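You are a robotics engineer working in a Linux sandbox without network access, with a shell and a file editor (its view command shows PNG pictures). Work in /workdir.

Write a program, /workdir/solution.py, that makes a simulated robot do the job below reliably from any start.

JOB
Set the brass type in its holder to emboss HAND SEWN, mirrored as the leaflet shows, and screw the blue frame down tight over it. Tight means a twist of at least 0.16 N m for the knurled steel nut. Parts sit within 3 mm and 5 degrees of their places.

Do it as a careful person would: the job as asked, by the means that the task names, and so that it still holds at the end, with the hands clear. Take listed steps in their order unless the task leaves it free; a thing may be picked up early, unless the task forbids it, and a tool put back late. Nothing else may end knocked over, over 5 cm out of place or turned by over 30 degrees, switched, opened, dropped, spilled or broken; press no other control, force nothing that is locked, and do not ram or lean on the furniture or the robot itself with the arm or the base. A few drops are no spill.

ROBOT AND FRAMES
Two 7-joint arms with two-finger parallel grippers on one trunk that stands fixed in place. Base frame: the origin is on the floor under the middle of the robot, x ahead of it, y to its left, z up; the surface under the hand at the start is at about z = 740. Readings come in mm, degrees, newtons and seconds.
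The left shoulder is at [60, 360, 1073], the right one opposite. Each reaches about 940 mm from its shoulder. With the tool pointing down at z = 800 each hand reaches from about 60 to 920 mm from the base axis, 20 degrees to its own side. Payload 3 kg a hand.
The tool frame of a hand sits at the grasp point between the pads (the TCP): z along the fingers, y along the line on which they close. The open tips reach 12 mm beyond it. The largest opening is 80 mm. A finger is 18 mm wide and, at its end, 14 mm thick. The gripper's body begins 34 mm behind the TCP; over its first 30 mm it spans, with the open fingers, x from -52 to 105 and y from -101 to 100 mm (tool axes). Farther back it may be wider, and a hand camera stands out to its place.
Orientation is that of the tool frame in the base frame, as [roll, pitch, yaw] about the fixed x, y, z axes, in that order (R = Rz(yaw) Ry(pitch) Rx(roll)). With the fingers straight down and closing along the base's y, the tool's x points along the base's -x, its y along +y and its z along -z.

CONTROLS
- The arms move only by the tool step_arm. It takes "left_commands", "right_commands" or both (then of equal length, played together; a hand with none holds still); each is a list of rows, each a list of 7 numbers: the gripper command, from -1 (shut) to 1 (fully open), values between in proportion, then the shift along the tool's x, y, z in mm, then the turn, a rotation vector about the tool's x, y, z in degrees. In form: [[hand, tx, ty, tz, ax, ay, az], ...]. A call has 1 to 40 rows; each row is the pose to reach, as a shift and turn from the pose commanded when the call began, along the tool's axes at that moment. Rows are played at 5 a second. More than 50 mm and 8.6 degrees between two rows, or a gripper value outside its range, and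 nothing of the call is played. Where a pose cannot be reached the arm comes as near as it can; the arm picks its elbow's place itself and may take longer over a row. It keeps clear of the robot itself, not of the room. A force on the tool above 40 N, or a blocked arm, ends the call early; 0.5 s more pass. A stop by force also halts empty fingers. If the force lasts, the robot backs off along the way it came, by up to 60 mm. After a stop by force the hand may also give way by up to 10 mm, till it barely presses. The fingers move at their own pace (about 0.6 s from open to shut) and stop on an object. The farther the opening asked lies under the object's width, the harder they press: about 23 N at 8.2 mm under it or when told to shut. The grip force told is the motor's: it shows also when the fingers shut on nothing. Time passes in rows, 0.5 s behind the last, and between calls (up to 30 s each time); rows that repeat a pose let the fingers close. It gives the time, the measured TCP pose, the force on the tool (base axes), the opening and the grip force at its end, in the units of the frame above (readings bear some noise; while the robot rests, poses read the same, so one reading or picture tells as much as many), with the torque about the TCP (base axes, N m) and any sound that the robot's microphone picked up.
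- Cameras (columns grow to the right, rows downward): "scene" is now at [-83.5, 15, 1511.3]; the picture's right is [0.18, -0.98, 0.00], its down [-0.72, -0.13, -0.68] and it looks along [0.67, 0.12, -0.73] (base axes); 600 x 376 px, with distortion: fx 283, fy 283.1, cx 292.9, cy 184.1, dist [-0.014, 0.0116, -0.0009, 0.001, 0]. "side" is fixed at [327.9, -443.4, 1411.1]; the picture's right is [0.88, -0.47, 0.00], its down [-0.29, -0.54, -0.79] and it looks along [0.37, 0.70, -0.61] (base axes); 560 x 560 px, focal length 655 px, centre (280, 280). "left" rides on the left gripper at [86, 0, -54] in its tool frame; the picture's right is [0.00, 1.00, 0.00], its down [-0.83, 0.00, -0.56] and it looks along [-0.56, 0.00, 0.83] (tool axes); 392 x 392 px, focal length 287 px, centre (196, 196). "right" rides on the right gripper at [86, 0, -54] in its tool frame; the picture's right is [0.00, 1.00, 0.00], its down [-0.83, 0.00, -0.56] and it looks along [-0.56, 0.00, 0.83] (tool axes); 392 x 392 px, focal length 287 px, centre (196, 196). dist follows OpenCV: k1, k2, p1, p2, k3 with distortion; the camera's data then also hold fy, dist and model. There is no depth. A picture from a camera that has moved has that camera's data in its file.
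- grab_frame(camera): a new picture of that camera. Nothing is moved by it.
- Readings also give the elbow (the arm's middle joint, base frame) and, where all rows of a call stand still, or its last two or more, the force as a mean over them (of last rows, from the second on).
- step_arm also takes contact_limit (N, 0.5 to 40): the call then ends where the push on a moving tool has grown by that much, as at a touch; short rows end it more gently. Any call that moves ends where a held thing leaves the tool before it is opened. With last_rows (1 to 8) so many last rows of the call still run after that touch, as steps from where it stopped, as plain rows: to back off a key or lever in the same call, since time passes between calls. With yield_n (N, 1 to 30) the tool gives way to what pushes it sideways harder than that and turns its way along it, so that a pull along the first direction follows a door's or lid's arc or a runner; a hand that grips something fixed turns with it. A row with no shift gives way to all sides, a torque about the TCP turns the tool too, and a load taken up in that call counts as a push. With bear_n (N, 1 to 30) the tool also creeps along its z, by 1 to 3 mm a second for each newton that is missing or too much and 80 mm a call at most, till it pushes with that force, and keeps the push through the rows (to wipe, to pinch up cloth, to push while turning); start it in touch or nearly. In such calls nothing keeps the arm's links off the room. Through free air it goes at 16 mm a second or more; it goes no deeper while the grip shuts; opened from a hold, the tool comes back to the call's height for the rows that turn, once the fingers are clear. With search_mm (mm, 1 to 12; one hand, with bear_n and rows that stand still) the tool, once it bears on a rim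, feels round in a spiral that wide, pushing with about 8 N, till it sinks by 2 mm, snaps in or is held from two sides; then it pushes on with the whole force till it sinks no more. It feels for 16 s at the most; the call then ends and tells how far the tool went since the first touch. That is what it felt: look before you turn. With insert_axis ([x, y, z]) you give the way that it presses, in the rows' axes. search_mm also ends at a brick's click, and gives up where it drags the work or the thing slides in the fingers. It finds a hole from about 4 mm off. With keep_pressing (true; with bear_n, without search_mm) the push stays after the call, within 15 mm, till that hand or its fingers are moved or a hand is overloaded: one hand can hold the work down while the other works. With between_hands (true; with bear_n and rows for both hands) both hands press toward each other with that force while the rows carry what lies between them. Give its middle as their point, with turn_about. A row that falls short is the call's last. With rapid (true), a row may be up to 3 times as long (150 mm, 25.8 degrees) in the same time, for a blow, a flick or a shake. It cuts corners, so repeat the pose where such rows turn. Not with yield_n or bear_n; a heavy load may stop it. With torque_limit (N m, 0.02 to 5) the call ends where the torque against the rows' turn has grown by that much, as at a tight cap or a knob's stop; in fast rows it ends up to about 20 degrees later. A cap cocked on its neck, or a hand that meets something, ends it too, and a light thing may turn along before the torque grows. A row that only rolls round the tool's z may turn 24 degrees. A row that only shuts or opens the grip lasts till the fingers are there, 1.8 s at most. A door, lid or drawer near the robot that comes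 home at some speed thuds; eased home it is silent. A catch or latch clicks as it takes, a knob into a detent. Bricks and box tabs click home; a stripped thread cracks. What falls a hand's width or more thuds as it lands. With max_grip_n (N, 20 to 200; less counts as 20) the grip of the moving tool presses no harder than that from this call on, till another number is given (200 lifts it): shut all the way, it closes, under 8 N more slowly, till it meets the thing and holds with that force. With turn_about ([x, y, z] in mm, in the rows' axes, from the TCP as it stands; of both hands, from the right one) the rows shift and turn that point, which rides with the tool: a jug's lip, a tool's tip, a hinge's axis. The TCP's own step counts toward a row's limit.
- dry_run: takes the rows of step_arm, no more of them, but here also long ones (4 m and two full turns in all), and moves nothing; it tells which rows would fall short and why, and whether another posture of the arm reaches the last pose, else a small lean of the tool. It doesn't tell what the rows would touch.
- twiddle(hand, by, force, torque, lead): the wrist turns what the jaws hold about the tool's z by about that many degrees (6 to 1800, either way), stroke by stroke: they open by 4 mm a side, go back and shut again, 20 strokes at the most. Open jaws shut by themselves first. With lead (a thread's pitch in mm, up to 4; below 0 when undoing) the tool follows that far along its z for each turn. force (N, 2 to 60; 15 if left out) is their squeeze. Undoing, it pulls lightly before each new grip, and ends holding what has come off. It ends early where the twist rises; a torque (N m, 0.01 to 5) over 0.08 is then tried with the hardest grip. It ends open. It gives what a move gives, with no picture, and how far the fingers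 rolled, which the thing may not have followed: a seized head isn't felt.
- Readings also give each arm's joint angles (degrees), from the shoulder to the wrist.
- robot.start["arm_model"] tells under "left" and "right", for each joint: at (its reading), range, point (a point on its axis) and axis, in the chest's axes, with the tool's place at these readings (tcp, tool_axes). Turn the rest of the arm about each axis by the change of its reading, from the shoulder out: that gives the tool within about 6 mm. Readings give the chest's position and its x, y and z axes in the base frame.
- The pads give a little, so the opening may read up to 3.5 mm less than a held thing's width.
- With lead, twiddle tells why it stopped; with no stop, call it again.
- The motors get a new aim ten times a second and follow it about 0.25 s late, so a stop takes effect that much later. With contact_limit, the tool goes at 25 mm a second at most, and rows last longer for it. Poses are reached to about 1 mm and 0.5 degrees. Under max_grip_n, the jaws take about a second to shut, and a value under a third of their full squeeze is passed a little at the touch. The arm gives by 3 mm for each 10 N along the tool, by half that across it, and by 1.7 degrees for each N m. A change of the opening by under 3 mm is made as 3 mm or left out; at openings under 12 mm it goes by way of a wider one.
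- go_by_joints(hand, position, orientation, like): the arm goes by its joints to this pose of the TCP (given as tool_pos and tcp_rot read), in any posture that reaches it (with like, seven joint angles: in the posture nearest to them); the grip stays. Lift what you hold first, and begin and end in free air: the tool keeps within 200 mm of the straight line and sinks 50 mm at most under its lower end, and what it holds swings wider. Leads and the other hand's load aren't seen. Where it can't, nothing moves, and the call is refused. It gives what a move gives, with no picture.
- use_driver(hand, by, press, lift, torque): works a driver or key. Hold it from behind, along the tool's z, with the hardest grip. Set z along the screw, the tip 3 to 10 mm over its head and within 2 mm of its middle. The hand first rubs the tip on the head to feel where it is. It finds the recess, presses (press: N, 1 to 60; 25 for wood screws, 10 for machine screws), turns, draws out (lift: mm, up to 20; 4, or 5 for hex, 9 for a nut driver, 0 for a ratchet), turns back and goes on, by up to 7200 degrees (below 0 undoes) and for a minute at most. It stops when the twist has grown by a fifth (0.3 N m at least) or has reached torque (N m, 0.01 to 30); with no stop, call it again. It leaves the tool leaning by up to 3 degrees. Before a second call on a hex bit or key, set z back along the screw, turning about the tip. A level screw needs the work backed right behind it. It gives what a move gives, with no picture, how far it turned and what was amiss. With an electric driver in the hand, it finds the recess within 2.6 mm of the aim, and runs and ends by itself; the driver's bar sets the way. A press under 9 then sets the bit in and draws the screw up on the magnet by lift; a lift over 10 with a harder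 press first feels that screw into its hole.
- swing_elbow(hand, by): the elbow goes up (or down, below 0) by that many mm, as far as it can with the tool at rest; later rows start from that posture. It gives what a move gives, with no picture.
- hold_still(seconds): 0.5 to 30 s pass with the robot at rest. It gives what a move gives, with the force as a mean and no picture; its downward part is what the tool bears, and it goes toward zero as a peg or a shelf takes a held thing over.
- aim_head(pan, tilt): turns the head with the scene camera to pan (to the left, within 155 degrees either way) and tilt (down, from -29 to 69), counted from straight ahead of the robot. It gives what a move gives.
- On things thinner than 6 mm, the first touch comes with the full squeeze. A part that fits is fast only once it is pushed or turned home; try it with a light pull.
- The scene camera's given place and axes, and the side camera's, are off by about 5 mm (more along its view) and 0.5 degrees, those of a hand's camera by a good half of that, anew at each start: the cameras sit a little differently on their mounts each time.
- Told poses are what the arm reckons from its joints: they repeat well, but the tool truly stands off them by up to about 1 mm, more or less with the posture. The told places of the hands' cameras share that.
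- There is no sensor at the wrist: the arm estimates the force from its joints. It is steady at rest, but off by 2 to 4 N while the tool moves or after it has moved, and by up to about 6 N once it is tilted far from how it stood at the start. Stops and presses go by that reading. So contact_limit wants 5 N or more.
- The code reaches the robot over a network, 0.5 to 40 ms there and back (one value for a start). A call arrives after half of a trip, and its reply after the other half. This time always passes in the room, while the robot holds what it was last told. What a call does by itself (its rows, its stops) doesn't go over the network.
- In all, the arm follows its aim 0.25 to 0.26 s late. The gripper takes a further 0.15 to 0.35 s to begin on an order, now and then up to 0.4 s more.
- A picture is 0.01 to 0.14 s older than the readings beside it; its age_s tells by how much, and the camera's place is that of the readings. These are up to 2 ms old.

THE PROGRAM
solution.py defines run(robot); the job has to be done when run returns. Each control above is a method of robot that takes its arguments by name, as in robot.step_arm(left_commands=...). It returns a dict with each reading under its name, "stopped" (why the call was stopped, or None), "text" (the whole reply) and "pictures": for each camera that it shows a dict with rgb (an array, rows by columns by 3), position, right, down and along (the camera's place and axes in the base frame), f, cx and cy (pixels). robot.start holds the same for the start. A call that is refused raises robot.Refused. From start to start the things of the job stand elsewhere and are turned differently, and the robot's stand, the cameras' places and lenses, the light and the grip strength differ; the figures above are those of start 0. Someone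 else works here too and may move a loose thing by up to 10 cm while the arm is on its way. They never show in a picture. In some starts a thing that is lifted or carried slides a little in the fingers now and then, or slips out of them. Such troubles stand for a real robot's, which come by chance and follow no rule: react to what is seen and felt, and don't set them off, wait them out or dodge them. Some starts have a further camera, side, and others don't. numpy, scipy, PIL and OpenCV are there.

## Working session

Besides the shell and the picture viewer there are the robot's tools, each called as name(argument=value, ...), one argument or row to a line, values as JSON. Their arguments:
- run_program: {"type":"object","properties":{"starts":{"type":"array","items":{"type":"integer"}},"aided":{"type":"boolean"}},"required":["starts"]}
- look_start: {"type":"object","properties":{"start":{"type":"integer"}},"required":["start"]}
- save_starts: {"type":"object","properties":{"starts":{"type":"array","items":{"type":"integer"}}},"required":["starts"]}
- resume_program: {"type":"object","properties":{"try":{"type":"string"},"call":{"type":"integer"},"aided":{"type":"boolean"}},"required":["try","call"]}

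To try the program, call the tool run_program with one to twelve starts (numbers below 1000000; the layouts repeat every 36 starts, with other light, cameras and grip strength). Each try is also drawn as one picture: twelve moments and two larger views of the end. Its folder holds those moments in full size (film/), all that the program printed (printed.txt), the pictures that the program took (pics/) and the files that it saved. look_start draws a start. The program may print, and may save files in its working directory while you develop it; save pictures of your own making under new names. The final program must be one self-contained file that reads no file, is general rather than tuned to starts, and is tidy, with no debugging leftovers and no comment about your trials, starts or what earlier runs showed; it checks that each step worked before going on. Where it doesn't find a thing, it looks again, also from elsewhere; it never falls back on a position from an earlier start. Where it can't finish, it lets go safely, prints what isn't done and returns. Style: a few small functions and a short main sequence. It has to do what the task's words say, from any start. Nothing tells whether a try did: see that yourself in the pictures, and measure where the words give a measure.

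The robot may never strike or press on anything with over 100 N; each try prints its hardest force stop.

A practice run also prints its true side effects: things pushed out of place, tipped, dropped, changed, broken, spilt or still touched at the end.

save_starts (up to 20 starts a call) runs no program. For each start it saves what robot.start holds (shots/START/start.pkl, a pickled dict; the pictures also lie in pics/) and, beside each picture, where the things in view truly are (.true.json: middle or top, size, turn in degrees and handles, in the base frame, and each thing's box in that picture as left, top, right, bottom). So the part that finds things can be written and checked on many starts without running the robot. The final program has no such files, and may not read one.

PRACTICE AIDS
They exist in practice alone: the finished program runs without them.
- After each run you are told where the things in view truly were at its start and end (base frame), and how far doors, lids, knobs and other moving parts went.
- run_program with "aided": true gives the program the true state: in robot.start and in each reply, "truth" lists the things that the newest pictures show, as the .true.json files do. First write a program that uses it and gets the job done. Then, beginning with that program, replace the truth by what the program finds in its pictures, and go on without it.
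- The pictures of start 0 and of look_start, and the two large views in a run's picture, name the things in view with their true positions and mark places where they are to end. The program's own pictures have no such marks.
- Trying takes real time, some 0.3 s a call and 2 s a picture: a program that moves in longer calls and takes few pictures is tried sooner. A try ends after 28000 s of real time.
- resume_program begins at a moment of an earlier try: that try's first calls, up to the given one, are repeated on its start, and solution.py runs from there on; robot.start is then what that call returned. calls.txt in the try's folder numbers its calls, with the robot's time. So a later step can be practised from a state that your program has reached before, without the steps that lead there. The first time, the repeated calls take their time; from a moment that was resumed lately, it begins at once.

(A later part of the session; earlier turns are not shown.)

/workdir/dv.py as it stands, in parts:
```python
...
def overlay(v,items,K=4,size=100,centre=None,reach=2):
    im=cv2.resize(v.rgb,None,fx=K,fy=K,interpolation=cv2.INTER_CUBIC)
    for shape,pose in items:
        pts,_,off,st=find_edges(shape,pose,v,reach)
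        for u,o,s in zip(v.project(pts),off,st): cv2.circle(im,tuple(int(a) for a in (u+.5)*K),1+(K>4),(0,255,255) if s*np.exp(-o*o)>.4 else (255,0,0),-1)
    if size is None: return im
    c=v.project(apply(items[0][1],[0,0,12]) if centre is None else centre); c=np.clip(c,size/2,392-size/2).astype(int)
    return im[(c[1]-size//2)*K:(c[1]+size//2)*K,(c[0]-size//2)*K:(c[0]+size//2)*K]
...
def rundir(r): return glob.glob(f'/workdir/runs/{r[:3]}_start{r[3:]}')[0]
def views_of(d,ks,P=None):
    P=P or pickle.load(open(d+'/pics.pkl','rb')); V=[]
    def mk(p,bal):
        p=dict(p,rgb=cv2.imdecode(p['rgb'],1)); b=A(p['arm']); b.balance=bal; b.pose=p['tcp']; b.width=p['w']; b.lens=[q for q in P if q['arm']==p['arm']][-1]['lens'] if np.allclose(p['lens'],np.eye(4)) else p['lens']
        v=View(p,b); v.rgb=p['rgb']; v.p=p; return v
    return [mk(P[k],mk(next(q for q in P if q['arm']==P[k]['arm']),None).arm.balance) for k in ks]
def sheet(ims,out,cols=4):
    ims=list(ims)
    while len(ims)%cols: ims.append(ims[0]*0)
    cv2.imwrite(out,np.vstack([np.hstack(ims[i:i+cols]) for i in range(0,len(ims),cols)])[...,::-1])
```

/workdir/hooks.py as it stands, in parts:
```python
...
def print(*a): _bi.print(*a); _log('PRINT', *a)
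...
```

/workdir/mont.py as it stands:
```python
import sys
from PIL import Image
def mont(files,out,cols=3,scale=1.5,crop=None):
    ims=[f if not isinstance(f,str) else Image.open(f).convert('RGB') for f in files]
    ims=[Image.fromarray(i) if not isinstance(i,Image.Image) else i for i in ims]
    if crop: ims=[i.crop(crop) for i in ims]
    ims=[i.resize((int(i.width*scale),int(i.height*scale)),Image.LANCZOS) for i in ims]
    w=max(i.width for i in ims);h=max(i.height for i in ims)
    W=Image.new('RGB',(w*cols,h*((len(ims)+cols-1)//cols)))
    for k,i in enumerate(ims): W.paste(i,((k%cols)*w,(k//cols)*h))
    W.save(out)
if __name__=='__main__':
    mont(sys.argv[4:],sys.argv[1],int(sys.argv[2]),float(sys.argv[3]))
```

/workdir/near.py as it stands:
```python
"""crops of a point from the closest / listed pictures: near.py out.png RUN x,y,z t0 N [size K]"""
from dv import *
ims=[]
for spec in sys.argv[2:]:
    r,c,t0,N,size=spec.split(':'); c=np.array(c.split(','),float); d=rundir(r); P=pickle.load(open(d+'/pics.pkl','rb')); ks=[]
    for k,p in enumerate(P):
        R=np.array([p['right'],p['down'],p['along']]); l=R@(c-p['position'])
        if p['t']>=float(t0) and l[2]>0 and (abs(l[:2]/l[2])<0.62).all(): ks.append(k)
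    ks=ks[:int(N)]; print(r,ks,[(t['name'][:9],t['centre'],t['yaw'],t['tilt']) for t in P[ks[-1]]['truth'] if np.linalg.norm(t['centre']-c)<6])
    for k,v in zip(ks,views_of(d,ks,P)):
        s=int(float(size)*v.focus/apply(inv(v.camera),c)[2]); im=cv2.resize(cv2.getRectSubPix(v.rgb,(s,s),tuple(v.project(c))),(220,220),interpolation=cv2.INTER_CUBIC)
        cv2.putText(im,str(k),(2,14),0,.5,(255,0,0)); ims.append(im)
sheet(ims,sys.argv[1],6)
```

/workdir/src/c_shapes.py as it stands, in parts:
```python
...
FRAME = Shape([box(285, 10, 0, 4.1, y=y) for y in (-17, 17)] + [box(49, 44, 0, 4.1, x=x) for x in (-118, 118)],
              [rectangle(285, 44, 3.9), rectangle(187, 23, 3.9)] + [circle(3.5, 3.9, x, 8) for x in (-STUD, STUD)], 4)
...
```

```bash
cd /workdir && sed -n 1272,1392p runs/032_start253/log.txt | grep -v "  fit <.*moved.*\[\]$" | sed -e 's/ j \[[^]]*\]//' -e 's/  */ /g' | awk '/ fit /{c++; last=$0; next} {if(c){print last; c=0}; print}' | cut -c1-230
```

```text
 431.2 #267 restage -> True
 439.3 #268 . r 17 [ 619.9 -581.1 1079.7] F [-1.4 0.1 -2.7] Tz -0.09 w 80.0 0.1 
 440.6 #269 UNWIND right [ 619.8 -579.7 1080.6] [-18. 9. -4. 106. 0. 65. -22.] None
 440.6 #270 take D<[444.3 -81.4 -0.1] y-60.2 t0.0> G(left <[445.1 -82.9 24.9] y119.8 t180.0> o31)
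 445.3 #271 . l 21 [445. -83.1 811.8] F [-0.7 -1.6 -0.6] Tz 0.02 w 30.7 0.0 
 446.0 #272 . l 1 [445.2 -82.9 812. ] F [-0.7 -1.9 -0.8] Tz 0.02 w 30.7 0.1 
 446.0 #273 pic 78
 446.0 #273 fit <[445.1 -81.8 -0.1] y-60.2 t0.0> met 0.73 moved [0.7 0.5 0. ] [ 0. 0. -0.] [('letter d', [446.0, -82.0, 756.0], -60.0, 0)]
 448.8 #274 . l 8 {'contact_limit': 12} [445.9 -83.2 765.1] F [ 0.9 0.8 -0.1] Tz -0.08 w 30.7 0.0 
 449.9 #275 . l 2 [445.8 -83.2 765.2] F [ 0.6 0.8 -0.2] Tz -0.09 w 20.8 25.8 
 449.9 #275 hover <[15.6 0. 12. ] y-0.0 t0.0> (0 0 45)
 453.3 #276 . l 14 [654.6 183.8 821.3] F [-0.5 -0.5 -1.8] Tz -0.06 w 20.8 26.1 
 453.3 #277 pic 79
 453.3 #277 check_grip left 
 453.3 #277 fit <[654.4 189.5 48.6] y-90.1 t0.7> met 0.21 moved [-1.3 -0.1 0.7] [-0. -0.4 0. ] [('letter d', [655.0, 185.0, 812.0], -90.0, 0)]
 453.3 #277 check_grip -> 0.65
 453.3 #277 hover -> 
 453.3 #277 fit <[654.2 200.6 -0. ] y-90.1 t0.0> met 0.87 moved [-0. 0.2 -0. ] [ 0. -0. 0.1] [('type hol', [702.0, 200.0, 758.0], -90.0, 0)]
 453.3 #277 lower <[15.6 0. 12. ] y-0.0 t0.0> 36 ((3 0) (4 0) (3 1) (3 -1)) 5 5
 454.6 #278 . l 3 [653.9 181.7 813.9] F [-0.9 0.3 -0.9] Tz -0.01 w 20.8 25.6 
 457.1 #279 . l 10 {'contact_limit': 9} [654.4 181. 776.9] F [-0.7 1. -0.2] Tz 0.04 w 20.8 25.9 
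 457.1 #279 lower -> -0.36
 458.8 #280 . l 6 [654.4 183.8 777.2] F [ 2.8 -5.3 -2.5] Tz 0.02 w 20.8 26.3 
 459.7 #281 . l 2 [654.3 184. 777.8] F [ 0.7 0.5 -0.4] Tz -0.09 w 29.8 0.1 
 461.2 #282 . l 5 [654.2 184.4 822.5] F [-1.2 -0.5 -1.5] Tz -0.04 w 29.8 0.1 
 461.2 #282 seated D<[445.1 -81.8 -0.1] y-60.2 t0.0> <[15.6 0. 12. ] y-0.0 t0.0>
 462.9 #283 . l 3 [654.2 184.4 822.4] F [-1.2 -0.5 -1.3] Tz -0.03 w 80.0 0.0 
 462.9 #284 pic 80
 462.9 #284 fit <[653.9 187.9 13. ] y-89.7 t1.4> met 0.64 moved [-2.9 -0.1 1. ] [ 0.1 -1.4 0.5] [('blank sp', [655.0, 199.0, 765.0], 90.0, 0), ('letter d', [655.0, 185.0, 768.0], -90.0, 0)]
 464.7 #285 . l 6 [684.6 168.8 832.8] F [-0.2 -0.7 0.2] Tz -0.07 w 80.0 0.0 
 464.7 #286 pic 81
 464.7 #286 seated -> False
 464.7 #286 PRINT Setting right: the D does not sit in its place
 464.7 #286 recover the D does not sit in its place
 465.7 #287 . l 2 [684.6 168.7 832.8] F [-0.4 -0.6 0.1] Tz -0.07 w 80.0 0.1 
 467.2 #288 . l 5 [683.8 169. 878.1] F [ 2. -0.2 -1. ] Tz -0.02 w 80.0 0.0 
 467.2 #288 check_row 
 468.9 #289 . l 6 [654.3 199.7 821.9] F [ 0.4 -1. 0.2] Tz 0.04 w 80.0 0.1 
 468.9 #289 seated blank<[653.5 199.4 12. ] y89.9 t0.0> <[ 0.8 0. 12. ] y180.0 t0.0>
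 470.0 #290 . l 3 [654.3 199.6 821.9] F [ 0.3 -0.9 0.5] Tz 0.04 w 80.0 0.1 
 470.0 #291 pic 82
 470.0 #291 fit <[653.8 200.6 13.1] y89.9 t0.2> met 0.65 moved [0.7 0.3 1.1] [0.2 0. 0.1] [('blank sp', [655.0, 199.0, 765.0], 90.0, 0)]
 470.0 #291 seated -> True
 470.0 #291 check_row -> ()
 470.0 #291 look_over [654. 188. 766.7]
 472.6 #293 . l 10 [ 589.7 186.3 1010.5] F [ 0.7 0.9 -0.2] Tz -0.08 w 80.0 0.1 
 472.6 #294 pic 83
 474.8 #295 . l 8 [ 611.8 383. 1010.3] F [ 0.5 -0.1 -0.6] Tz -0.04 w 80.0 0.1 
 474.8 #296 pic 84
 474.8 #296 look_over -> ( )
 474.8 #296 set_block 6
 474.8 #296 inspect block [650. 180. 740.]
 478.2 #298 . l 12 [645. 135.5 836.5] F [ 0.6 -0.7 -0.9] Tz -0.18 w 80.0 0.1 
 478.2 #299 pic 85
 479.9 #300 . l 6 [656.3 222.6 835.2] F [ 0.1 -2.3 -0.1] Tz -0.02 w 80.0 0.0 
 479.9 #301 pic 86
 479.9 #301 find_block [650. 180. 740.] ( )
 479.9 #301 find_block -> D<[655.6 184.6 7.8] y-89.9 t0.0>
 479.9 #301 inspect nut [682.5 200. 740. ]
 485.6 #303 . l 6 [678.6 156.2 836.6] F [ 1.2 -0.6 -0.3] Tz 0.02 w 80.0 0.0 
 485.6 #304 pic 87
 487.4 #305 . l 6 [687. 241.7 835.8] F [-0.6 -0.2 -0.3] Tz -0.07 w 80.0 0.1 
 487.4 #306 pic 88
 487.4 #306 find_nut [682.5 200. 740. ] ( )
 493.4 #308 . l 16 [726.4 196.7 836.4] F [ 0.4 0.5 -0.2] Tz -0.08 w 80.0 0.1 
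 493.4 #309 pic 89
 495.1 #310 . l 6 [640.2 204.1 835.9] F [-0.2 0. 0. ] Tz -0.11 w 80.0 0.1 
 495.1 #311 pic 90
 495.1 #311 find_nut [682.5 200. 740. ] ( )
 495.1 #311 restage D<[655.6 184.6 7.8] y-89.9 t0.0>
 495.1 #313 take D<[655.6 184.6 7.8] y-89.9 t0.0> G(left <[655.6 184.6 36.2] y90.1 t180.0> o36)
 502.7 #314 . l 21 [655.4 184.3 825.8] F [ 0.9 -0.1 0.6] Tz -0.21 w 35.5 0.0 
 502.7 #315 pic 91
 502.7 #315 fit <[655.1 185.2 7.8] y-89.2 t0.0> met 0.49 moved [-0.5 -0.5 -0. ] [ 0. -0. 0.7] [('letter d', [655.0, 185.0, 768.0], -90.0, 0)]
 505.6 #316 . l 8 {'contact_limit': 12} [655.8 184.9 776.3] F [ 0.9 2.2 -0.1] Tz 0.0 w 35.5 0.1 
 506.9 #317 . l 2 [655.3 184.7 776.4] F [-1.5 0. 0.4] Tz -0.06 w 20.8 26.3 
 506.9 #317 set_down left <[445. -82.5 0. ] y-90.2 t0.0>
 510.4 #318 . l 15 [445.8 -82.5 781. ] F [ 0.1 0.5 -1.1] Tz -0.08 w 20.8 26.5 
 513.5 #319 . l 13 {'contact_limit': 7} [444.7 -83.5 765.4] F [ 0.7 0.8 -0.3] Tz -0.12 w 20.8 26.3 
 515.0 #320 . l 2 [444.7 -83.5 765.4] F [-0.4 -0.2 -1. ] Tz -0.22 w 32.6 0.0 
 516.5 #321 . l 5 [444.4 -83.6 810.2] F [ 0.6 1.2 -0.4] Tz -0.19 w 32.6 0.0 
 516.5 #321 inspect block [445. -82.5 740. ]
 518.5 #323 . l 5 [ 417.3 -117. 836.2] F [ 0.4 -0.3 0.7] Tz 0.0 w 79.7 0.2 
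 518.5 #324 pic 92
 520.2 #325 . l 6 [472. -50.6 836. ] F [-1.4 0.7 -1.8] Tz -0.19 w 79.7 0.1 
 520.2 #326 pic 93
 520.2 #326 find_block [445. -82.5 740. ] ( )
 520.2 #326 find_block -> unread<[444.8 -74.2 -0.2] y89.6 t0.0>
 520.2 #326 restage -> True
```

```bash
cd /workdir && export OMP_NUM_THREADS=1 OPENBLAS_NUM_THREADS=1 && cat dv.py && python3 near.py v35.png 032253:653,190,770:395:18:90
```

```text
"""offline helpers"""
import pickle,glob,time,os,sys
from types import SimpleNamespace as NS
from mont import mont
for f in ['a_base','b_view','c_shapes','e_find','f_parts']:
    if os.path.exists(f'/workdir/src/{f}.py'): exec(compile(open(f'/workdir/src/{f}.py').read(),f'src/{f}.py','exec'))
np.set_printoptions(precision=2,suppress=True,linewidth=170)
class A:
    def __init__(s,n): s.name=n; s.lens=np.eye(4); s.balance=None
def load(f):
    P,T=pickle.load(open(f,'rb')); arms={n:A(n) for n in('left','right')}; V=[]
    for p in P:
        a=arms[p['arm']]; a.pose=p['tcp']; a.width=p['w']; v=View(p,a); v.tag=p['tag']; v.rgb=p['rgb']; V.append(v)
    return V,T,arms
def classes(v):
    im=np.zeros(v.free.shape+(3,),np.uint8)
    for m,c in((v.table,(0,90,0)),(v.grey,(170,170,170)),(v.blue,(0,0,255)),(v.wood,(200,0,0)),(v.brass,(255,230,0)),(v.dark,(90,0,90))): im[m]=c
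    im[v.free==0]//=3
    return im
def overlay(v,items,K=4,size=100,centre=None,reach=2):
    im=cv2.resize(v.rgb,None,fx=K,fy=K,interpolation=cv2.INTER_CUBIC)
    for shape,pose in items:
        pts,_,off,st=find_edges(shape,pose,v,reach)
        for u,o,s in zip(v.project(pts),off,st): cv2.circle(im,tuple(int(a) for a in (u+.5)*K),1+(K>4),(0,255,255) if s*np.exp(-o*o)>.4 else (255,0,0),-1)
    if size is None: return im
    c=v.project(apply(items[0][1],[0,0,12]) if centre is None else centre); c=np.clip(c,size/2,392-size/2).astype(int)
    return im[(c[1]-size//2)*K:(c[1]+size//2)*K,(c[0]-size//2)*K:(c[0]+size//2)*K]
RUNS=sorted(glob.glob('/workdir/runs/01[2-4]_start*/data.pkl'))
def loadrun(d):
    P=pickle.load(open(d+'/pics.pkl','rb')); arms={n:A(n) for n in('left','right')}; V=[]
    for p in P:
        p['rgb']=cv2.imdecode(p['rgb'],1)
        a=arms[p['arm']]; b=A(a.name); b.balance=a.balance; b.pose=p['tcp']; b.width=p['w']; b.lens=P[-1]['lens'] if P[-1]['arm']==p['arm'] else p['lens']
        v=View(p,b); a.balance=b.balance; v.rgb=p['rgb']; v.p=p; V.append(v)
    return V
def showfits(v,K=4,size=None,centre=None):
    im=cv2.resize(v.rgb,None,fx=K,fy=K,interpolation=cv2.INTER_CUBIC)
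    for pts,pose in v.p['fits']:
        for u in v.project(apply(pose,pts)): cv2.circle(im,tuple(int(a) for a in (u+.5)*K),1,(255,0,0),-1)
    if size is None: return im
    c=v.project(np.array(centre,float)); c=np.clip(c,size/2,392-size/2).astype(int)
    return im[(c[1]-size//2)*K:(c[1]+size//2)*K,(c[0]-size//2)*K:(c[0]+size//2)*K]
def rundir(r): return glob.glob(f'/workdir/runs/{r[:3]}_start{r[3:]}')[0]
def views_of(d,ks,P=None):
    P=P or pickle.load(open(d+'/pics.pkl','rb')); V=[]
    def mk(p,bal):
        p=dict(p,rgb=cv2.imdecode(p['rgb'],1)); b=A(p['arm']); b.balance=bal; b.pose=p['tcp']; b.width=p['w']; b.lens=[q for q in P if q['arm']==p['arm']][-1]['lens'] if np.allclose(p['lens'],np.eye(4)) else p['lens']
        v=View(p,b); v.rgb=p['rgb']; v.p=p; return v
    return [mk(P[k],mk(next(q for q in P if q['arm']==P[k]['arm']),None).arm.balance) for k in ks]
def sheet(ims,out,cols=4):
    ims=list(ims)
    while len(ims)%cols: ims.append(ims[0]*0)
    cv2.imwrite(out,np.vstack([np.hstack(ims[i:i+cols]) for i in range(0,len(ims),cols)])[...,::-1])
032253 [74, 79, 80, 81, 82, 83, 84, 85, 86, 87, 88, 89, 90, 91, 116, 117, 125, 126] [('letter d ', [655.0, 187.0, 768.0], -90.0, 0)]
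```

View /workdir/v35.png

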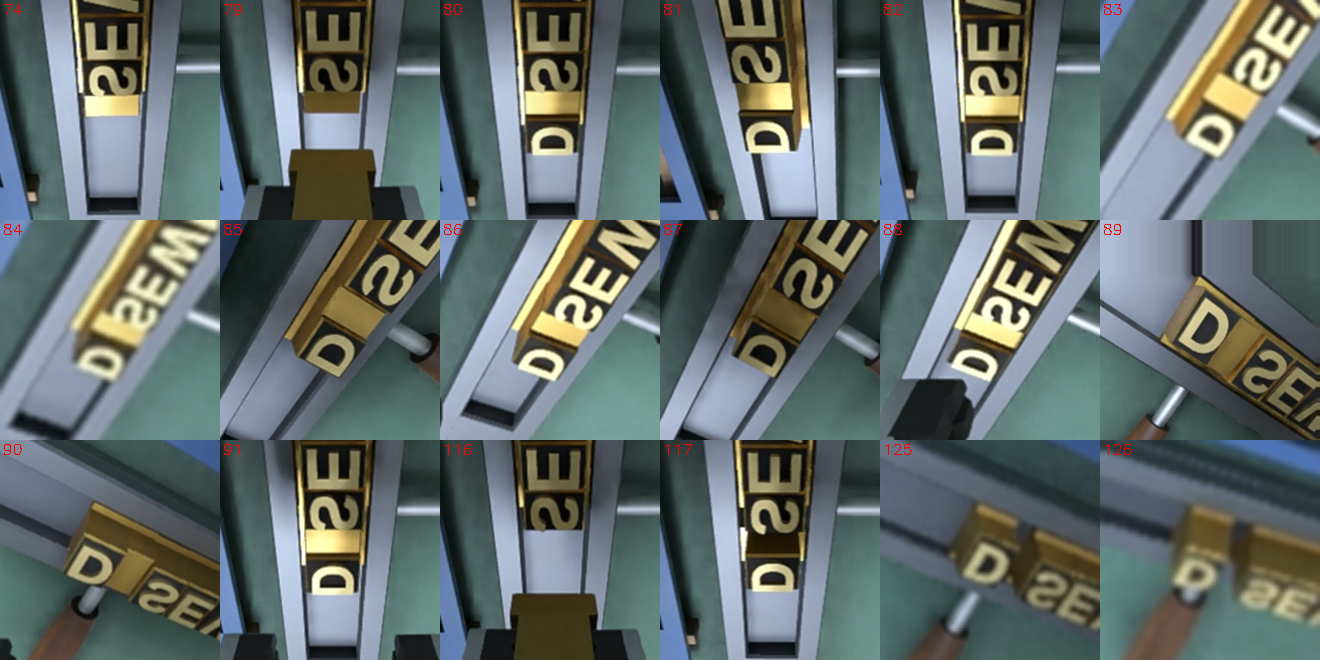

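```bash
cd /workdir && f(){ awk -v a=$2 -v b=$3 '$1>=a && $1<=b' $1/log.txt | sed -e 's/ j \[[^]]*\]//' -e 's/  */ /g' -e 's/(left hand): the force on the tool.*//' | awk '/ fit /{c++; last=$0; next} {if(c){print last; c=0}; print}' | cut -c1-${4:-200}; }; f runs/032_start256 880 985 | grep -v " pic " | head -70
```

```text
 883.0 #525 . l 7 [423.2 36.9 814.5] F [ 1.6 -0.4 0.6] Tz -0.06 w 31.3 0.1 
 883.0 #526 fit <[423.2 40.3 -0.1] y-83.5 t0.0> met 0.86 moved [0.1 0.2 0. ] [0. 0. 0.2] [('diamond ', [424.0, 40.0, 756.0], 96.0, 0)]
 885.9 #527 . l 8 {'contact_limit': 12} [423.5 36.7 765.5] F [1.9 0.3 1.6] Tz -0.12 w 31.3 0.1 
 887.2 #528 . l 2 [423.5 36.7 765.5] F [1.7 0.3 1.8] Tz -0.13 w 20.5 42.8 
 887.2 #528 hover <[84.2 0. 12. ] y-0.0 t0.0> (0 0 45)
 890.3 #529 . l 13 [724. 59. 822.3] F [ 1.2 1.6 -0.6] Tz -0.01 w 20.2 42.9 
 890.3 #530 check_grip left 
 890.3 #530 fit <[722. 76. 51.7] y-83.8 t33.2> met 0.42 moved [-2. -0.2 -0.5] [-0.1 13.2 -0. ] [('diamond ', [724.0, 63.0, 809.0], 96.0, 1)]
 890.3 #530 check_grip -> 0.79
 890.3 #530 hover -> 
 890.3 #530 fit <[715.1 146.3 -0. ] y-84.0 t0.0> met 0.72 moved [-0. -0. -0.] [-0. 0. 0.1] [('type hol', [763.0, 152.0, 758.0], -84.0, 0)]
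 890.3 #530 lower <[84.2 0. 12. ] y-0.0 t0.0> 36 ((0.60 0) (1.60 0) (0.60 1) (0.60 -1)) 5 5
 891.6 #531 . l 3 [725.1 58.7 817.3] F [0.9 1. 0.1] Tz 0.03 w 20.2 43.0 
 894.1 #532 . l 10 {'contact_limit': 9} [725.4 58.6 781.1] F [2.1 2.2 3.1] Tz 0.09 w 20.2 43.4 
 894.1 #532 lower -> -0.01
 895.0 #533 . l 2 [725.3 58.7 780.9] F [1.7 2.5 1.3] Tz 0.07 w 30.4 0.0 
 896.5 #534 . l 5 [725.3 58.9 826. ] F [ 1.7 1.9 -0.5] Tz -0.03 w 30.4 0.0 
 896.5 #534 seated diamond<[423.2 40.3 -0.1] y-83.5 t0.0> <[84.2 0. 12. ] y-0.0 t0.0>
 898.2 #535 . l 3 [725.3 58.9 825.9] F [ 1.8 1.9 -0.5] Tz -0.02 w 79.8 0.0 
 898.2 #536 fit <[724. 63.4 13. ] y-83.7 t2.0> met 0.63 moved [-0.8 0.2 1. ] [ 0.1 -2. 0.3] [('diamond ', [725.0, 62.0, 768.0], 96.0, 0)]
 898.2 #536 seated -> True
 898.2 #536 set_frame 
 898.2 #537 take frame<[617.1 144.3 14. ] y-86.3 t0.0> G(left <[616.2 158.3 26.4] y93.7 t180.0> o56)
 900.6 #538 . l 9 [616.6 159.2 816.8] F [ 1.5 2. -0.3] Tz 0.02 w 55.9 0.2 
 900.6 #539 fit <[616.9 144.3 14. ] y-86.2 t0.0> met 0.63 moved [ 0.1 -0.2 0. ] [ 0. -0. 0.1] [('blue cla', [618.0, 145.0, 756.0], -86.0, 0), ('frame re', [618.0, 145.0, 747.0], -86.0, 0)]
 903.5 #540 . l 8 {'contact_limit': 12} [616.8 157.9 766.7] F [ 0.9 2.9 -0.1] Tz 0.06 w 55.9 0.1 
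 905.3 #541 . l 2 [616.8 157.9 766.7] F [0.7 2.5 0.4] Tz 0.07 w 43.5 42.3 
 905.3 #541 hover <[ 0. 0. 23.] y0.0 t0.0> (0 -60.00 50)
 907.2 #542 . l 7 [654.5 153.2 825.7] F [ 0.5 0.3 -2.7] Tz -0.02 w 43.5 43.2 
 907.2 #543 check_grip left 
 907.2 #543 fit <[655.4 147.2 61.8] y-84.4 t18.7> met 0.21 moved [0.3 0.2 0.8] [ 0.2 -1.1 -0.2] []
 907.2 #543 check_grip -> 0.67
 907.2 #543 hover -> 
 907.2 #543 fit <[714.9 146.3 -0. ] y-84.6 t0.0> met 0.61 moved [ 0. -0.2 -0. ] [-0. 0. -0.5] [('type hol', [763.0, 152.0, 758.0], -84.0, 0)]
 908.8 #544 . l 4 [713.2 163.6 820.8] F [ 0.8 0.3 -3.1] Tz -0.07 w 43.5 42.8 
 908.8 #544 lower <[ 0. 0. 23.] y0.0 t0.0> 26 ((0 0) (0 1) (0 -1) (1 0)) 3 5
 909.9 #545 . l 3 [713.9 163.2 801.7] F [ 1.3 0.2 -1.9] Tz 0.01 w 43.5 42.8 
 911.8 #546 . l 12 {'contact_limit': 9} [713.9 163.2 792.1] F [ 1.3 2.8 -2.4] Tz -0.09 w 43.5 43.0 stopped in row 7 
 912.9 #547 . l 3 [713.6 163.4 801. ] F [-0.5 0.6 -2.1] Tz -0.23 w 43.5 43.1 
 914.0 #548 . l 3 [714.6 163.6 801.7] F [ 1. 0.1 -2.3] Tz -0.16 w 43.5 42.8 
 915.6 #549 . l 12 {'contact_limit': 9} [715.6 163.4 794.3] F [ 0.4 -0.7 -1.9] Tz 0.09 w 43.5 43.2 stopped in row 6 
 916.8 #550 . l 3 [714.5 163.7 801.4] F [ 0.7 1.3 -2.1] Tz -0.13 w 43.5 42.9 
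 917.9 #551 . l 3 [712.6 163.5 801.5] F [-0.4 1.8 -2.9] Tz -0.05 w 43.5 42.8 
 919.6 #552 . l 12 {'contact_limit': 9} [712.9 163.3 793.3] F [ 3.1 0.6 -2.3] Tz 0.04 w 43.5 43.1 stopped in row 6 
 920.8 #553 . l 3 [712.5 163.7 801.8] F [-1. 0.6 -3. ] Tz -0.02 w 43.5 43.1 
 921.9 #554 . l 3 [713. 162.5 801.9] F [ 0.2 0.5 -2.1] Tz 0.11 w 43.5 42.9 
 923.8 #555 . l 12 {'contact_limit': 9} [713.9 162.3 792. ] F [ 1.5 -0.2 -2. ] Tz -0.01 w 43.5 42.6 stopped in row 7 
 924.9 #556 . l 3 [713. 162.6 801.2] F [ 0.7 1.8 -2.6] Tz -0.02 w 43.5 42.6 
 926.0 #557 . l 3 [713.5 164.4 801.5] F [ 0.1 1.2 -3.5] Tz -0.1 w 43.5 42.8 
 927.7 #558 . l 12 {'contact_limit': 9} [713.5 164.6 793.4] F [ 0.6 1.4 -0.9] Tz -0.07 w 43.5 43.2 stopped in row 6 
 928.8 #559 . l 3 [713.1 164.8 801.1] F [-0.3 0.9 -2.6] Tz -0.15 w 43.5 43.0 
 929.9 #560 . l 3 [714.7 162.7 801.2] F [-0.7 -0.1 -3.5] Tz -0.18 w 43.5 42.7 
 931.8 #561 . l 12 {'contact_limit': 9} [714.3 162.5 792.1] F [ 1.2 1.7 -2.1] Tz 0.12 w 43.5 42.9 stopped in row 7 
 932.9 #562 . l 3 [714.3 162.7 801.5] F [-0.4 0.1 -2.8] Tz -0.14 w 43.5 42.8 
 934.0 #563 . l 3 [713.6 164. 801.6] F [ 0.7 -0.3 -3.1] Tz -0.1 w 43.5 42.6 
 935.8 #564 . l 12 {'contact_limit': 9} [713.4 163.7 793.5] F [ 2.1 -0.7 -1.8] Tz -0.03 w 43.5 43.1 stopped in row 6 
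 936.9 #565 . l 3 [712.9 164.7 801.4] F [ 1.3 1.1 -3. ] Tz -0.04 w 43.5 42.6 
 938.0 #566 . l 3 [713.2 162.4 801.5] F [ 0.5 1.7 -4. ] Tz 0.01 w 43.5 42.6 
 939.7 #567 . l 12 {'contact_limit': 9} [713.6 162.8 792.2] F [ 1.9 1.3 -2.3] Tz -0.01 w 43.5 43.1 stopped in row 6 
 940.9 #568 . l 3 [713. 163. 801.6] F [ 2.1 1.3 -4. ] Tz 0.01 w 43.5 42.9 
 942.0 #569 . l 3 [713.9 164.2 801.7] F [ 1.3 -0.2 -4.4] Tz -0.03 w 43.5 42.9 
 943.6 #570 . l 12 {'contact_limit': 9} [714.3 164.3 793.3] F [ 0.7 1.7 -1.2] Tz 0.03 w 43.5 42.8 stopped in row 6 
 944.8 #571 . l 3 [713.9 164.4 801.4] F [ 0.2 1.7 -2.3] Tz -0.07 w 43.5 43.3 
 944.8 #571 PRINT Setting right: the frame does not go down into its place
 944.8 #571 recover the frame does not go down into its place
 944.8 #571 put_aside left
 944.8 #572 set_down left <[616.9 144.3 14. ] y-86.2 t0.0>
 947.1 #573 . l 9 [616.2 161.3 778.7] F [ 0.9 0.8 -1.7] Tz 0.13 w 43.5 42.8 
 949.8 #574 . l 12 {'contact_limit': 7} [616.5 162.1 766.8] F [-0.7 1.4 -0.9] Tz -0.05 w 43.5 43.2 stopped in row 11 
 951.1 #575 . l 2 [616.5 162.1 766.9] F [-0.2 1.3 1.7] Tz -0.05 w 55.4 0.0 
```

```bash
cd /workdir && f(){ awk -v a=$2 -v b=$3 '$1>=a && $1<=b' $1/log.txt | sed -e 's/ j \[[^]]*\]//' -e 's/  */ /g' -e 's/(left hand): the force on the tool.*//' | awk '/ fit /{c++; last=$0; next} {if(c){print last; c=0}; print}' | cut -c1-${4:-200}; }; f runs/032_start257 655 775 | grep -v " pic \|{'contact_limit': 9} .*stopped XX" | grep "fit\|lower\|PRINT\|take\|hover\|contact_limit\|set_down" | head -50
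```

```text
 657.3 #395 . l 8 {'contact_limit': 12} [403.7 64.7 765. ] F [ 0.4 -0.8 1. ] Tz 0.23 w 30.9 0.1 
 658.6 #396 hover <[84.2 0. 12. ] y180.0 t0.0> (0 0 45)
 661.4 #398 fit <[605.1 31.8 58.4] y89.8 t27.8> met 0.45 moved [ 6.3 -0.3 4. ] [-0.1 -7.7 -0. ] [('diamond ', [605.0, 15.0, 814.0], 90.0, 0)]
 661.4 #398 hover -> 
 661.4 #398 fit <[604.7 100.4 -0. ] y-89.9 t0.0> met 0.86 moved [-0. -0.1 -0. ] [-0. 0. 0.1] [('type hol', [653.0, 100.0, 758.0], -90.0, 0)]
 661.4 #398 lower <[84.2 0. 12. ] y180.0 t0.0> 36 ((0.60 0) (1.60 0) (0.60 1) (0.60 -1)) 5 5
 665.1 #400 . l 10 {'contact_limit': 9} [604.8 12.7 776.9] F [1.1 0.5 2. ] Tz 0.15 w 20.7 26.9 
 665.1 #400 lower -> -0.13
 669.8 #404 fit <[605. 17.4 13.5] y90.6 t0.3> met 0.71 moved [ 1.2 -0.2 1.5] [-0.1 0.3 0.6] [('diamond ', [605.0, 16.0, 768.0], 90.0, 0)]
 669.8 #405 take frame<[515.3 100.5 14. ] y-89.9 t0.0> G(left <[515.3 114.5 26.4] y90.1 t180.0> o56)
 672.2 #407 fit <[515.3 100.2 14. ] y-89.9 t0.0> met 0.72 moved [ 0.3 -0. -0. ] [-0. -0. -0.] [('blue cla', [515.0, 100.0, 756.0], -90.0, 0), ('frame re', [515.0, 100.0, 747.0], -90.0, 0)]
 675.1 #408 . l 8 {'contact_limit': 12} [516.3 114. 767.1] F [0.2 0.6 0.1] Tz 0.07 w 56.1 0.1 
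 676.9 #409 hover <[ 0. 0. 23.] y0.0 t0.0> (0 -60.00 50)
 678.8 #411 fit <[544.4 108. 63.1] y-91.1 t19.4> met 0.13 moved [ 0.6 -0.6 1.8] [-0.3 -0.7 -0.9] []
 678.8 #411 hover -> 
 678.8 #411 fit <[603.6 100.4 -0. ] y-90.2 t0.0> met 0.55 moved [-0. -1.3 -0. ] [ 0. 0. -0.2] [('type hol', [653.0, 100.0, 758.0], -90.0, 0)]
 680.4 #412 lower <[ 0. 0. 23.] y0.0 t0.0> 26 ((0 0) (0 1) (0 -1) (1 0)) 3 5
 683.2 #414 . l 12 {'contact_limit': 9} [604.1 110.9 793.1] F [ 0. -1.6 -1.8] Tz 0.01 w 43.9 27.2 stopped in row 6 
 687.0 #417 . l 12 {'contact_limit': 9} [604.2 111.4 793. ] F [-0.4 -1.5 -2. ] Tz 0.11 w 43.9 27.5 stopped in row 6 
 690.8 #420 . l 12 {'contact_limit': 9} [602. 111.1 795.9] F [-0.4 -0.6 -4.5] Tz 0.1 w 43.9 26.8 stopped in row 5 
 694.4 #423 . l 12 {'contact_limit': 9} [603.8 110.6 795.7] F [ 0.6 -0.3 -4.7] Tz 0.15 w 43.9 26.8 stopped in row 4 
 698.9 #426 . l 12 {'contact_limit': 9} [603.8 113.2 783.6] F [ 2.8 -1.4 -2.5] Tz -0.18 w 43.9 27.1 stopped in row 9 
 702.7 #429 . l 12 {'contact_limit': 9} [603.8 109.5 794.4] F [-0.1 1.4 -1.9] Tz 0.09 w 43.9 27.0 stopped in row 5 
 706.5 #432 . l 12 {'contact_limit': 9} [602.1 112.5 794.6] F [-0.6 -0.8 -2.1] Tz 0.04 w 43.9 27.5 stopped in row 5 
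 710.3 #435 . l 12 {'contact_limit': 9} [603.4 110.4 794.6] F [ 0. -0.6 -3.2] Tz 0.14 w 43.9 26.6 stopped in row 5 
 714.2 #438 . l 12 {'contact_limit': 9} [603.7 111.9 793. ] F [ 0.8 0.3 -2.8] Tz -0.02 w 43.9 26.9 stopped in row 6 
 715.3 #439 PRINT Setting right: the frame does not go down into its place
 715.3 #440 set_down left <[515.3 100.2 14. ] y-89.9 t0.0>
 720.4 #442 . l 12 {'contact_limit': 7} [515.4 110.2 767. ] F [ 0.8 0.7 -4.2] Tz 0.19 w 43.9 27.2 stopped in row 12 
 730.1 #452 take frame<[515.3 100.2 14. ] y-89.9 t0.0> G(left <[515.3 114.2 26.4] y90.1 t180.0> o56)
 733.7 #454 fit <[515.9 96.2 14. ] y-89.9 t0.0> met 0.71 moved [ 4. 0.6 -0. ] [-0. -0. 0.1] [('blue cla', [516.0, 96.0, 756.0], -90.0, 0), ('frame re', [516.0, 100.0, 747.0], -90.0, 0)]
 736.6 #455 . l 8 {'contact_limit': 12} [516. 109.8 766.5] F [-0.5 1.4 -0.4] Tz 0.13 w 55.8 0.0 
 738.5 #456 hover <[ 0. 0. 23.] y0.0 t0.0> (0 -60.00 50)
 740.4 #458 fit <[545.4 108.7 62.1] y-90.1 t19.8> met 0.13 moved [ 0.1 -0.4 0.9] [-0.2 -0.3 -0.4] []
 740.4 #458 hover -> 
 740.4 #458 fit <[604.8 100.9 -0. ] y-91.0 t0.0> met 0.55 moved [-0. -0.9 -0. ] [-0. 0. -1.] [('type hol', [653.0, 100.0, 758.0], -90.0, 0)]
 742.0 #459 lower <[ 0. 0. 23.] y0.0 t0.0> 26 ((0 0) (0 1) (0 -1) (1 0)) 3 5
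 746.0 #461 . l 12 {'contact_limit': 9} [605.8 114.1 775.6] F [ 0.5 -0.4 0.3] Tz 0.1 w 43.9 26.7 
 746.0 #461 lower -> 0.19
 750.4 #465 fit <[606. 100.7 25.5] y-89.9 t2.8> met 0.80 moved [ 0.2 -0. 2.5] [2.7 0.6 0. ] [('blank sp', [605.0, 99.0, 765.0], -90.0, 0), ('blue cla', [606.0, 101.0, 765.0], -90.0, 0)]
 750.4 #466 take nut<[ 645. -154.3 8.3] y83.1 t0.0> G(left <[ 645. -154.3 21.9] y98.1 t180.0> o31)
 753.4 #468 fit <[ 645.2 -153.9 8.3] y83.1 t0.0> met 0.65 moved [ 0.5 -0.1 0. ] [-0. 0. 0.] [('knurled ', [646.0, -155.0, 753.0], -161.0, 0)]
 756.4 #469 . l 8 {'contact_limit': 12} [ 645.1 -153.8 761.2] F [-0.5 -0.9 1.8] Tz 0.07 w 31.3 0.1 
 757.7 #470 hover <[-128.5 -0. 34. ] y-68.5 t0.0> (0 0 24)
 762.4 #472 fit <[600.6 226. 50.8] y-159.0 t15.3> met 0.29 moved [-1. -0.3 0.1] [-1.2 4.6 0. ] [('knurled ', [607.0, 231.0, 803.0], -42.0, 0)]
 762.4 #472 hover -> 
 762.4 #472 fit <[604.9 227.9 28. ] y-141.2 t0.0> met 0.80 moved [-0.2 -1.5 -0. ] [0. 0. 0.] []
 762.4 #472 lower <[-128.5 -0. 34. ] y-68.5 t0.0> 6.50 1 1.60 6
 765.8 #474 . l 10 {'contact_limit': 6} [603.9 227.2 787.7] F [ 0.3 -1.2 0.8] Tz 0.18 w 20.4 27.1 stopped in row 8 
 765.8 #474 lower -> 0.73
```

```bash
cd /workdir && for r in 256:543 257:411; do grep "#${r#*:} " runs/032_start${r%:*}/log.txt | sed -e 's/  */ /g' | cut -c1-150 | awk 'NR<=6 || /met 0\.[5-9]/'; done; grep -n "#411 \|#543 " runs/032_start25[67]/log.txt | grep " pic "
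```

```text
 907.2 #543 pic 133
 907.2 #543 check_grip left 
 907.2 #543 fit <[655.6 138.2 72.9] y-84.4 t0.8> met 0.39 moved [-0.1 -0.4 -0.1] [-0.2 0.9 -0.3] [('blue cla', [656.0, 140.0, 815.0], -84.0, 0)]
 907.2 #543 fit <[655.3 140.2 73. ] y-84.4 t0.7> met 0.39 moved [-0.6 -0.6 -0. ] [-0.3 0.8 -0.3] [('blue cla', [656.0, 140.0, 815.0], -84.0, 0)]
 907.2 #543 fit <[655.3 140.3 73. ] y-84.4 t0.7> met 0.40 moved [ 0.7 -0.5 -0. ] [-0.3 0.8 -0.3] [('blue cla', [656.0, 140.0, 815.0], -84.0, 0)]
 907.2 #543 fit <[655.5 136. 72.9] y-84.0 t0.6> met 0.67 moved [-4.6 -0.8 -4.2] [-0.3 19.7 0.2] [('blue cla', [656.0, 140.0, 815.0], -84.0, 0)]
 907.2 #543 fit <[655.3 138.5 72.8] y-84.0 t0.5> met 0.63 moved [-5.7 -0.7 0.3] [-0.3 19.8 0.2] [('blue cla', [656.0, 140.0, 815.0], -84.0, 0)]
 907.2 #543 fit <[655.5 136.2 72.8] y-84.0 t0.5> met 0.64 moved [ 0.4 -0.7 3.8] [-0.4 -0.2 0.1] [('blue cla', [656.0, 140.0, 815.0], -84.0, 0)]
 907.2 #543 fit <[655.4 139.2 71.4] y-83.8 t2.6> met 0.52 moved [-5.5 -0.5 3. ] [-0.3 17.6 0.4] [('blue cla', [656.0, 140.0, 815.0], -84.0, 0)]
 907.2 #543 fit <[655.3 138.3 72.6] y-83.9 t0.4> met 0.63 moved [-1.8 -0.7 7.6] [-0.3 -0. 0.2] [('blue cla', [656.0, 140.0, 815.0], -84.0, 0)]
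 907.2 #543 fit <[655.2 139.3 72.9] y-84.0 t0.6> met 0.62 moved [-5. -0.8 -4.1] [-0.3 19.8 0.2] [('blue cla', [656.0, 140.0, 815.0], -84.0, 0)]
 907.2 #543 fit <[655.1 140.4 72.9] y-84.0 t0.5> met 0.64 moved [-4.6 -0.8 -0. ] [-0.3 19.8 0.2] [('blue cla', [656.0, 140.0, 815.0], -84.0, 0)]
 907.2 #543 fit <[655.1 139.8 72.8] y-84.0 t0.5> met 0.66 moved [-0.3 -0.8 3.8] [-0.4 -0.2 0.1] [('blue cla', [656.0, 140.0, 815.0], -84.0, 0)]
 907.2 #543 fit <[655.4 139.4 72.1] y-84.1 t0.8> met 0.59 moved [-2.6 -0.5 2.7] [-0.3 19.4 0. ] [('blue cla', [656.0, 140.0, 815.0], -84.0, 0)]
 907.2 #543 fit <[655.1 139.8 72.7] y-84.0 t0.5> met 0.64 moved [-0.3 -0.7 7.7] [-0.3 -0.2 0.1] [('blue cla', [656.0, 140.0, 815.0], -84.0, 0)]
 907.2 #543 fit <[655. 141.5 72.9] y-84.0 t0.6> met 0.64 moved [-4.3 -0.7 -4.4] [-0.4 19.7 0.2] [('blue cla', [656.0, 140.0, 815.0], -84.0, 0)]
 907.2 #543 fit <[654.8 142.7 72.8] y-84.0 t0.5> met 0.65 moved [-4.1 -0.8 -0.3] [-0.3 19.8 0.2] [('blue cla', [656.0, 140.0, 815.0], -84.0, 0)]
 907.2 #543 fit <[654.8 142.6 72.8] y-84.0 t0.5> met 0.64 moved [-0.1 -0.8 3.8] [-0.4 -0.1 0.1] [('blue cla', [656.0, 140.0, 815.0], -84.0, 0)]
 907.2 #543 fit <[655.3 139.7 72.4] y-84.2 t0.9> met 0.60 moved [ 0.1 -0.6 2. ] [-0.4 19.3 -0. ] [('blue cla', [656.0, 140.0, 815.0], -84.0, 0)]
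 907.2 #543 fit <[654.9 142.6 72.6] y-84.0 t0.4> met 0.61 moved [-0.1 -0.7 7.6] [-0.3 -0.1 0.1] [('blue cla', [656.0, 140.0, 815.0], -84.0, 0)]
 907.2 #543 fit <[715.7 146.3 -0. ] y-84.0 t0.0> met 0.53 moved [ 0. 0.6 -0. ] [-0. 0. 0.] [('type hol', [763.0, 152.0, 758.0], -84.0, 0)]
 907.2 #543 fit <[714.9 146.3 -0. ] y-84.6 t0.0> met 0.61 moved [ 0. -0.2 -0. ] [-0. 0. -0.5] [('type hol', [763.0, 152.0, 758.0], -84.0, 0)]
 678.8 #411 pic 108
 678.8 #411 check_grip left 
 678.8 #411 fit <[545.1 100.8 73.6] y-90.2 t0.8> met 0.58 moved [-1.5 0.2 0.1] [ 0.1 0.6 -0.1] [('blue cla', [545.0, 100.0, 816.0], -90.0, 0)]
 678.8 #411 fit <[545.1 100.9 73.6] y-90.3 t0.7> met 0.59 moved [-0.1 0.2 0.1] [ 0.1 0.6 -0.1] [('blue cla', [545.0, 100.0, 816.0], -90.0, 0)]
 678.8 #411 fit <[545.2 102.4 73.6] y-90.2 t0.8> met 0.58 moved [-0.1 0.2 0.1] [ 0.1 0.6 -0. ] [('blue cla', [545.0, 100.0, 816.0], -90.0, 0)]
 678.8 #411 fit <[545.1 97.8 74.1] y-90.3 t0.6> met 0.66 moved [-5. 0.1 -3.3] [ 0.1 20.4 -0.1] [('blue cla', [545.0, 100.0, 816.0], -90.0, 0)]
 678.8 #411 fit <[545.1 97.8 74.1] y-90.3 t0.6> met 0.66 moved [0.1 0.1 0.6] [ 0.1 0.5 -0.1] [('blue cla', [545.0, 100.0, 816.0], -90.0, 0)]
 678.8 #411 fit <[545.1 99.6 73.9] y-90.2 t0.2> met 0.62 moved [-5.4 0.1 0.8] [ 0.1 20. -0. ] [('blue cla', [545.0, 100.0, 816.0], -90.0, 0)]
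 678.8 #411 fit <[545.1 97.8 74. ] y-90.3 t0.6> met 0.65 moved [0.1 0.1 4.6] [ 0.1 0.5 -0.1] [('blue cla', [545.0, 100.0, 816.0], -90.0, 0)]
 678.8 #411 fit <[545.1 97.8 73.9] y-90.2 t0.7> met 0.64 moved [0.1 0.2 8.5] [ 0.1 0.6 -0. ] [('blue cla', [545.0, 100.0, 816.0], -90.0, 0)]
 678.8 #411 fit <[545.1 100.9 74.2] y-90.3 t0.5> met 0.68 moved [-5.1 0.1 -3.2] [ 0.1 20.4 -0.1] [('blue cla', [545.0, 100.0, 816.0], -90.0, 0)]
 678.8 #411 fit <[545.1 100.9 74.2] y-90.3 t0.6> met 0.68 moved [-0.1 0.1 0.7] [ 0.1 0.4 -0.1] [('blue cla', [545.0, 100.0, 816.0], -90.0, 0)]
 678.8 #411 fit <[545.1 102.2 74.1] y-90.2 t0.6> met 0.65 moved [-5. 0.2 0.9] [ 0.1 20.5 -0.1] [('blue cla', [545.0, 100.0, 816.0], -90.0, 0)]
 678.8 #411 fit <[545.1 100.9 74.1] y-90.3 t0.6> met 0.68 moved [-0.1 0.1 4.6] [ 0.1 0.5 -0.1] [('blue cla', [545.0, 100.0, 816.0], -90.0, 0)]
 678.8 #411 fit <[545.1 100.9 74. ] y-90.3 t0.6> met 0.68 moved [-0.1 0.1 8.6] [ 0.1 0.5 -0.1] [('blue cla', [545.0, 100.0, 816.0], -90.0, 0)]
 678.8 #411 fit <[545.2 103.8 74.2] y-90.2 t0.6> met 0.70 moved [-5. 0.2 -3.3] [ 0.1 20.5 -0. ] [('blue cla', [545.0, 100.0, 816.0], -90.0, 0)]
 678.8 #411 fit <[545.2 103.9 74.1] y-90.2 t0.7> met 0.68 moved [-0.1 0.2 0.6] [ 0.1 0.5 -0. ] [('blue cla', [545.0, 100.0, 816.0], -90.0, 0)]
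 678.8 #411 fit <[545.1 105.1 74.2] y-90.3 t0.6> met 0.68 moved [-4.9 0.1 0.9] [ 0.1 20.4 -0.1] [('blue cla', [545.0, 100.0, 816.0], -90.0, 0)]
 678.8 #411 fit <[545.2 103.8 74. ] y-90.2 t0.7> met 0.68 moved [0. 0.2 4.5] [0.1 0.6 0. ] [('blue cla', [545.0, 100.0, 816.0], -90.0, 0)]
 678.8 #411 fit <[545.2 103.4 73.9] y-90.2 t0.8> met 0.67 moved [0.4 0.2 8.4] [0.1 0.7 0. ] [('blue cla', [545.0, 100.0, 816.0], -90.0, 0)]
 678.8 #411 fit <[603.6 100.4 -0. ] y-90.0 t0.0> met 0.56 moved [-0. -1.3 -0. ] [ 0. 0. -0.] [('type hol', [653.0, 100.0, 758.0], -90.0, 0)]
 678.8 #411 fit <[603.6 100.4 -0. ] y-90.2 t0.0> met 0.55 moved [-0. -1.3 -0. ] [ 0. 0. -0.2] [('type hol', [653.0, 100.0, 758.0], -90.0, 0)]
runs/032_start256/log.txt:1864: 907.2 #543    pic 133
runs/032_start257/log.txt:1591: 678.8 #411    pic 108
```

```bash
cd /workdir && export OMP_NUM_THREADS=1 OPENBLAS_NUM_THREADS=1 && python3 - <<'P'
from dv import *
ims=[]
for r,k in (('032256',133),('032257',108)):
    v=views_of(rundir(r),[k])[0]
    fits=v.p['fits']
    print(len(fits))
    ims.append(cv2.resize(v.rgb,None,fx=2,fy=2,interpolation=cv2.INTER_CUBIC))
    ims[-1]=overlay(v,[(FRAME,fits[1][1])],K=2,size=None)
sheet(ims,'v36.png',2)
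P
```

```text
32
32
```

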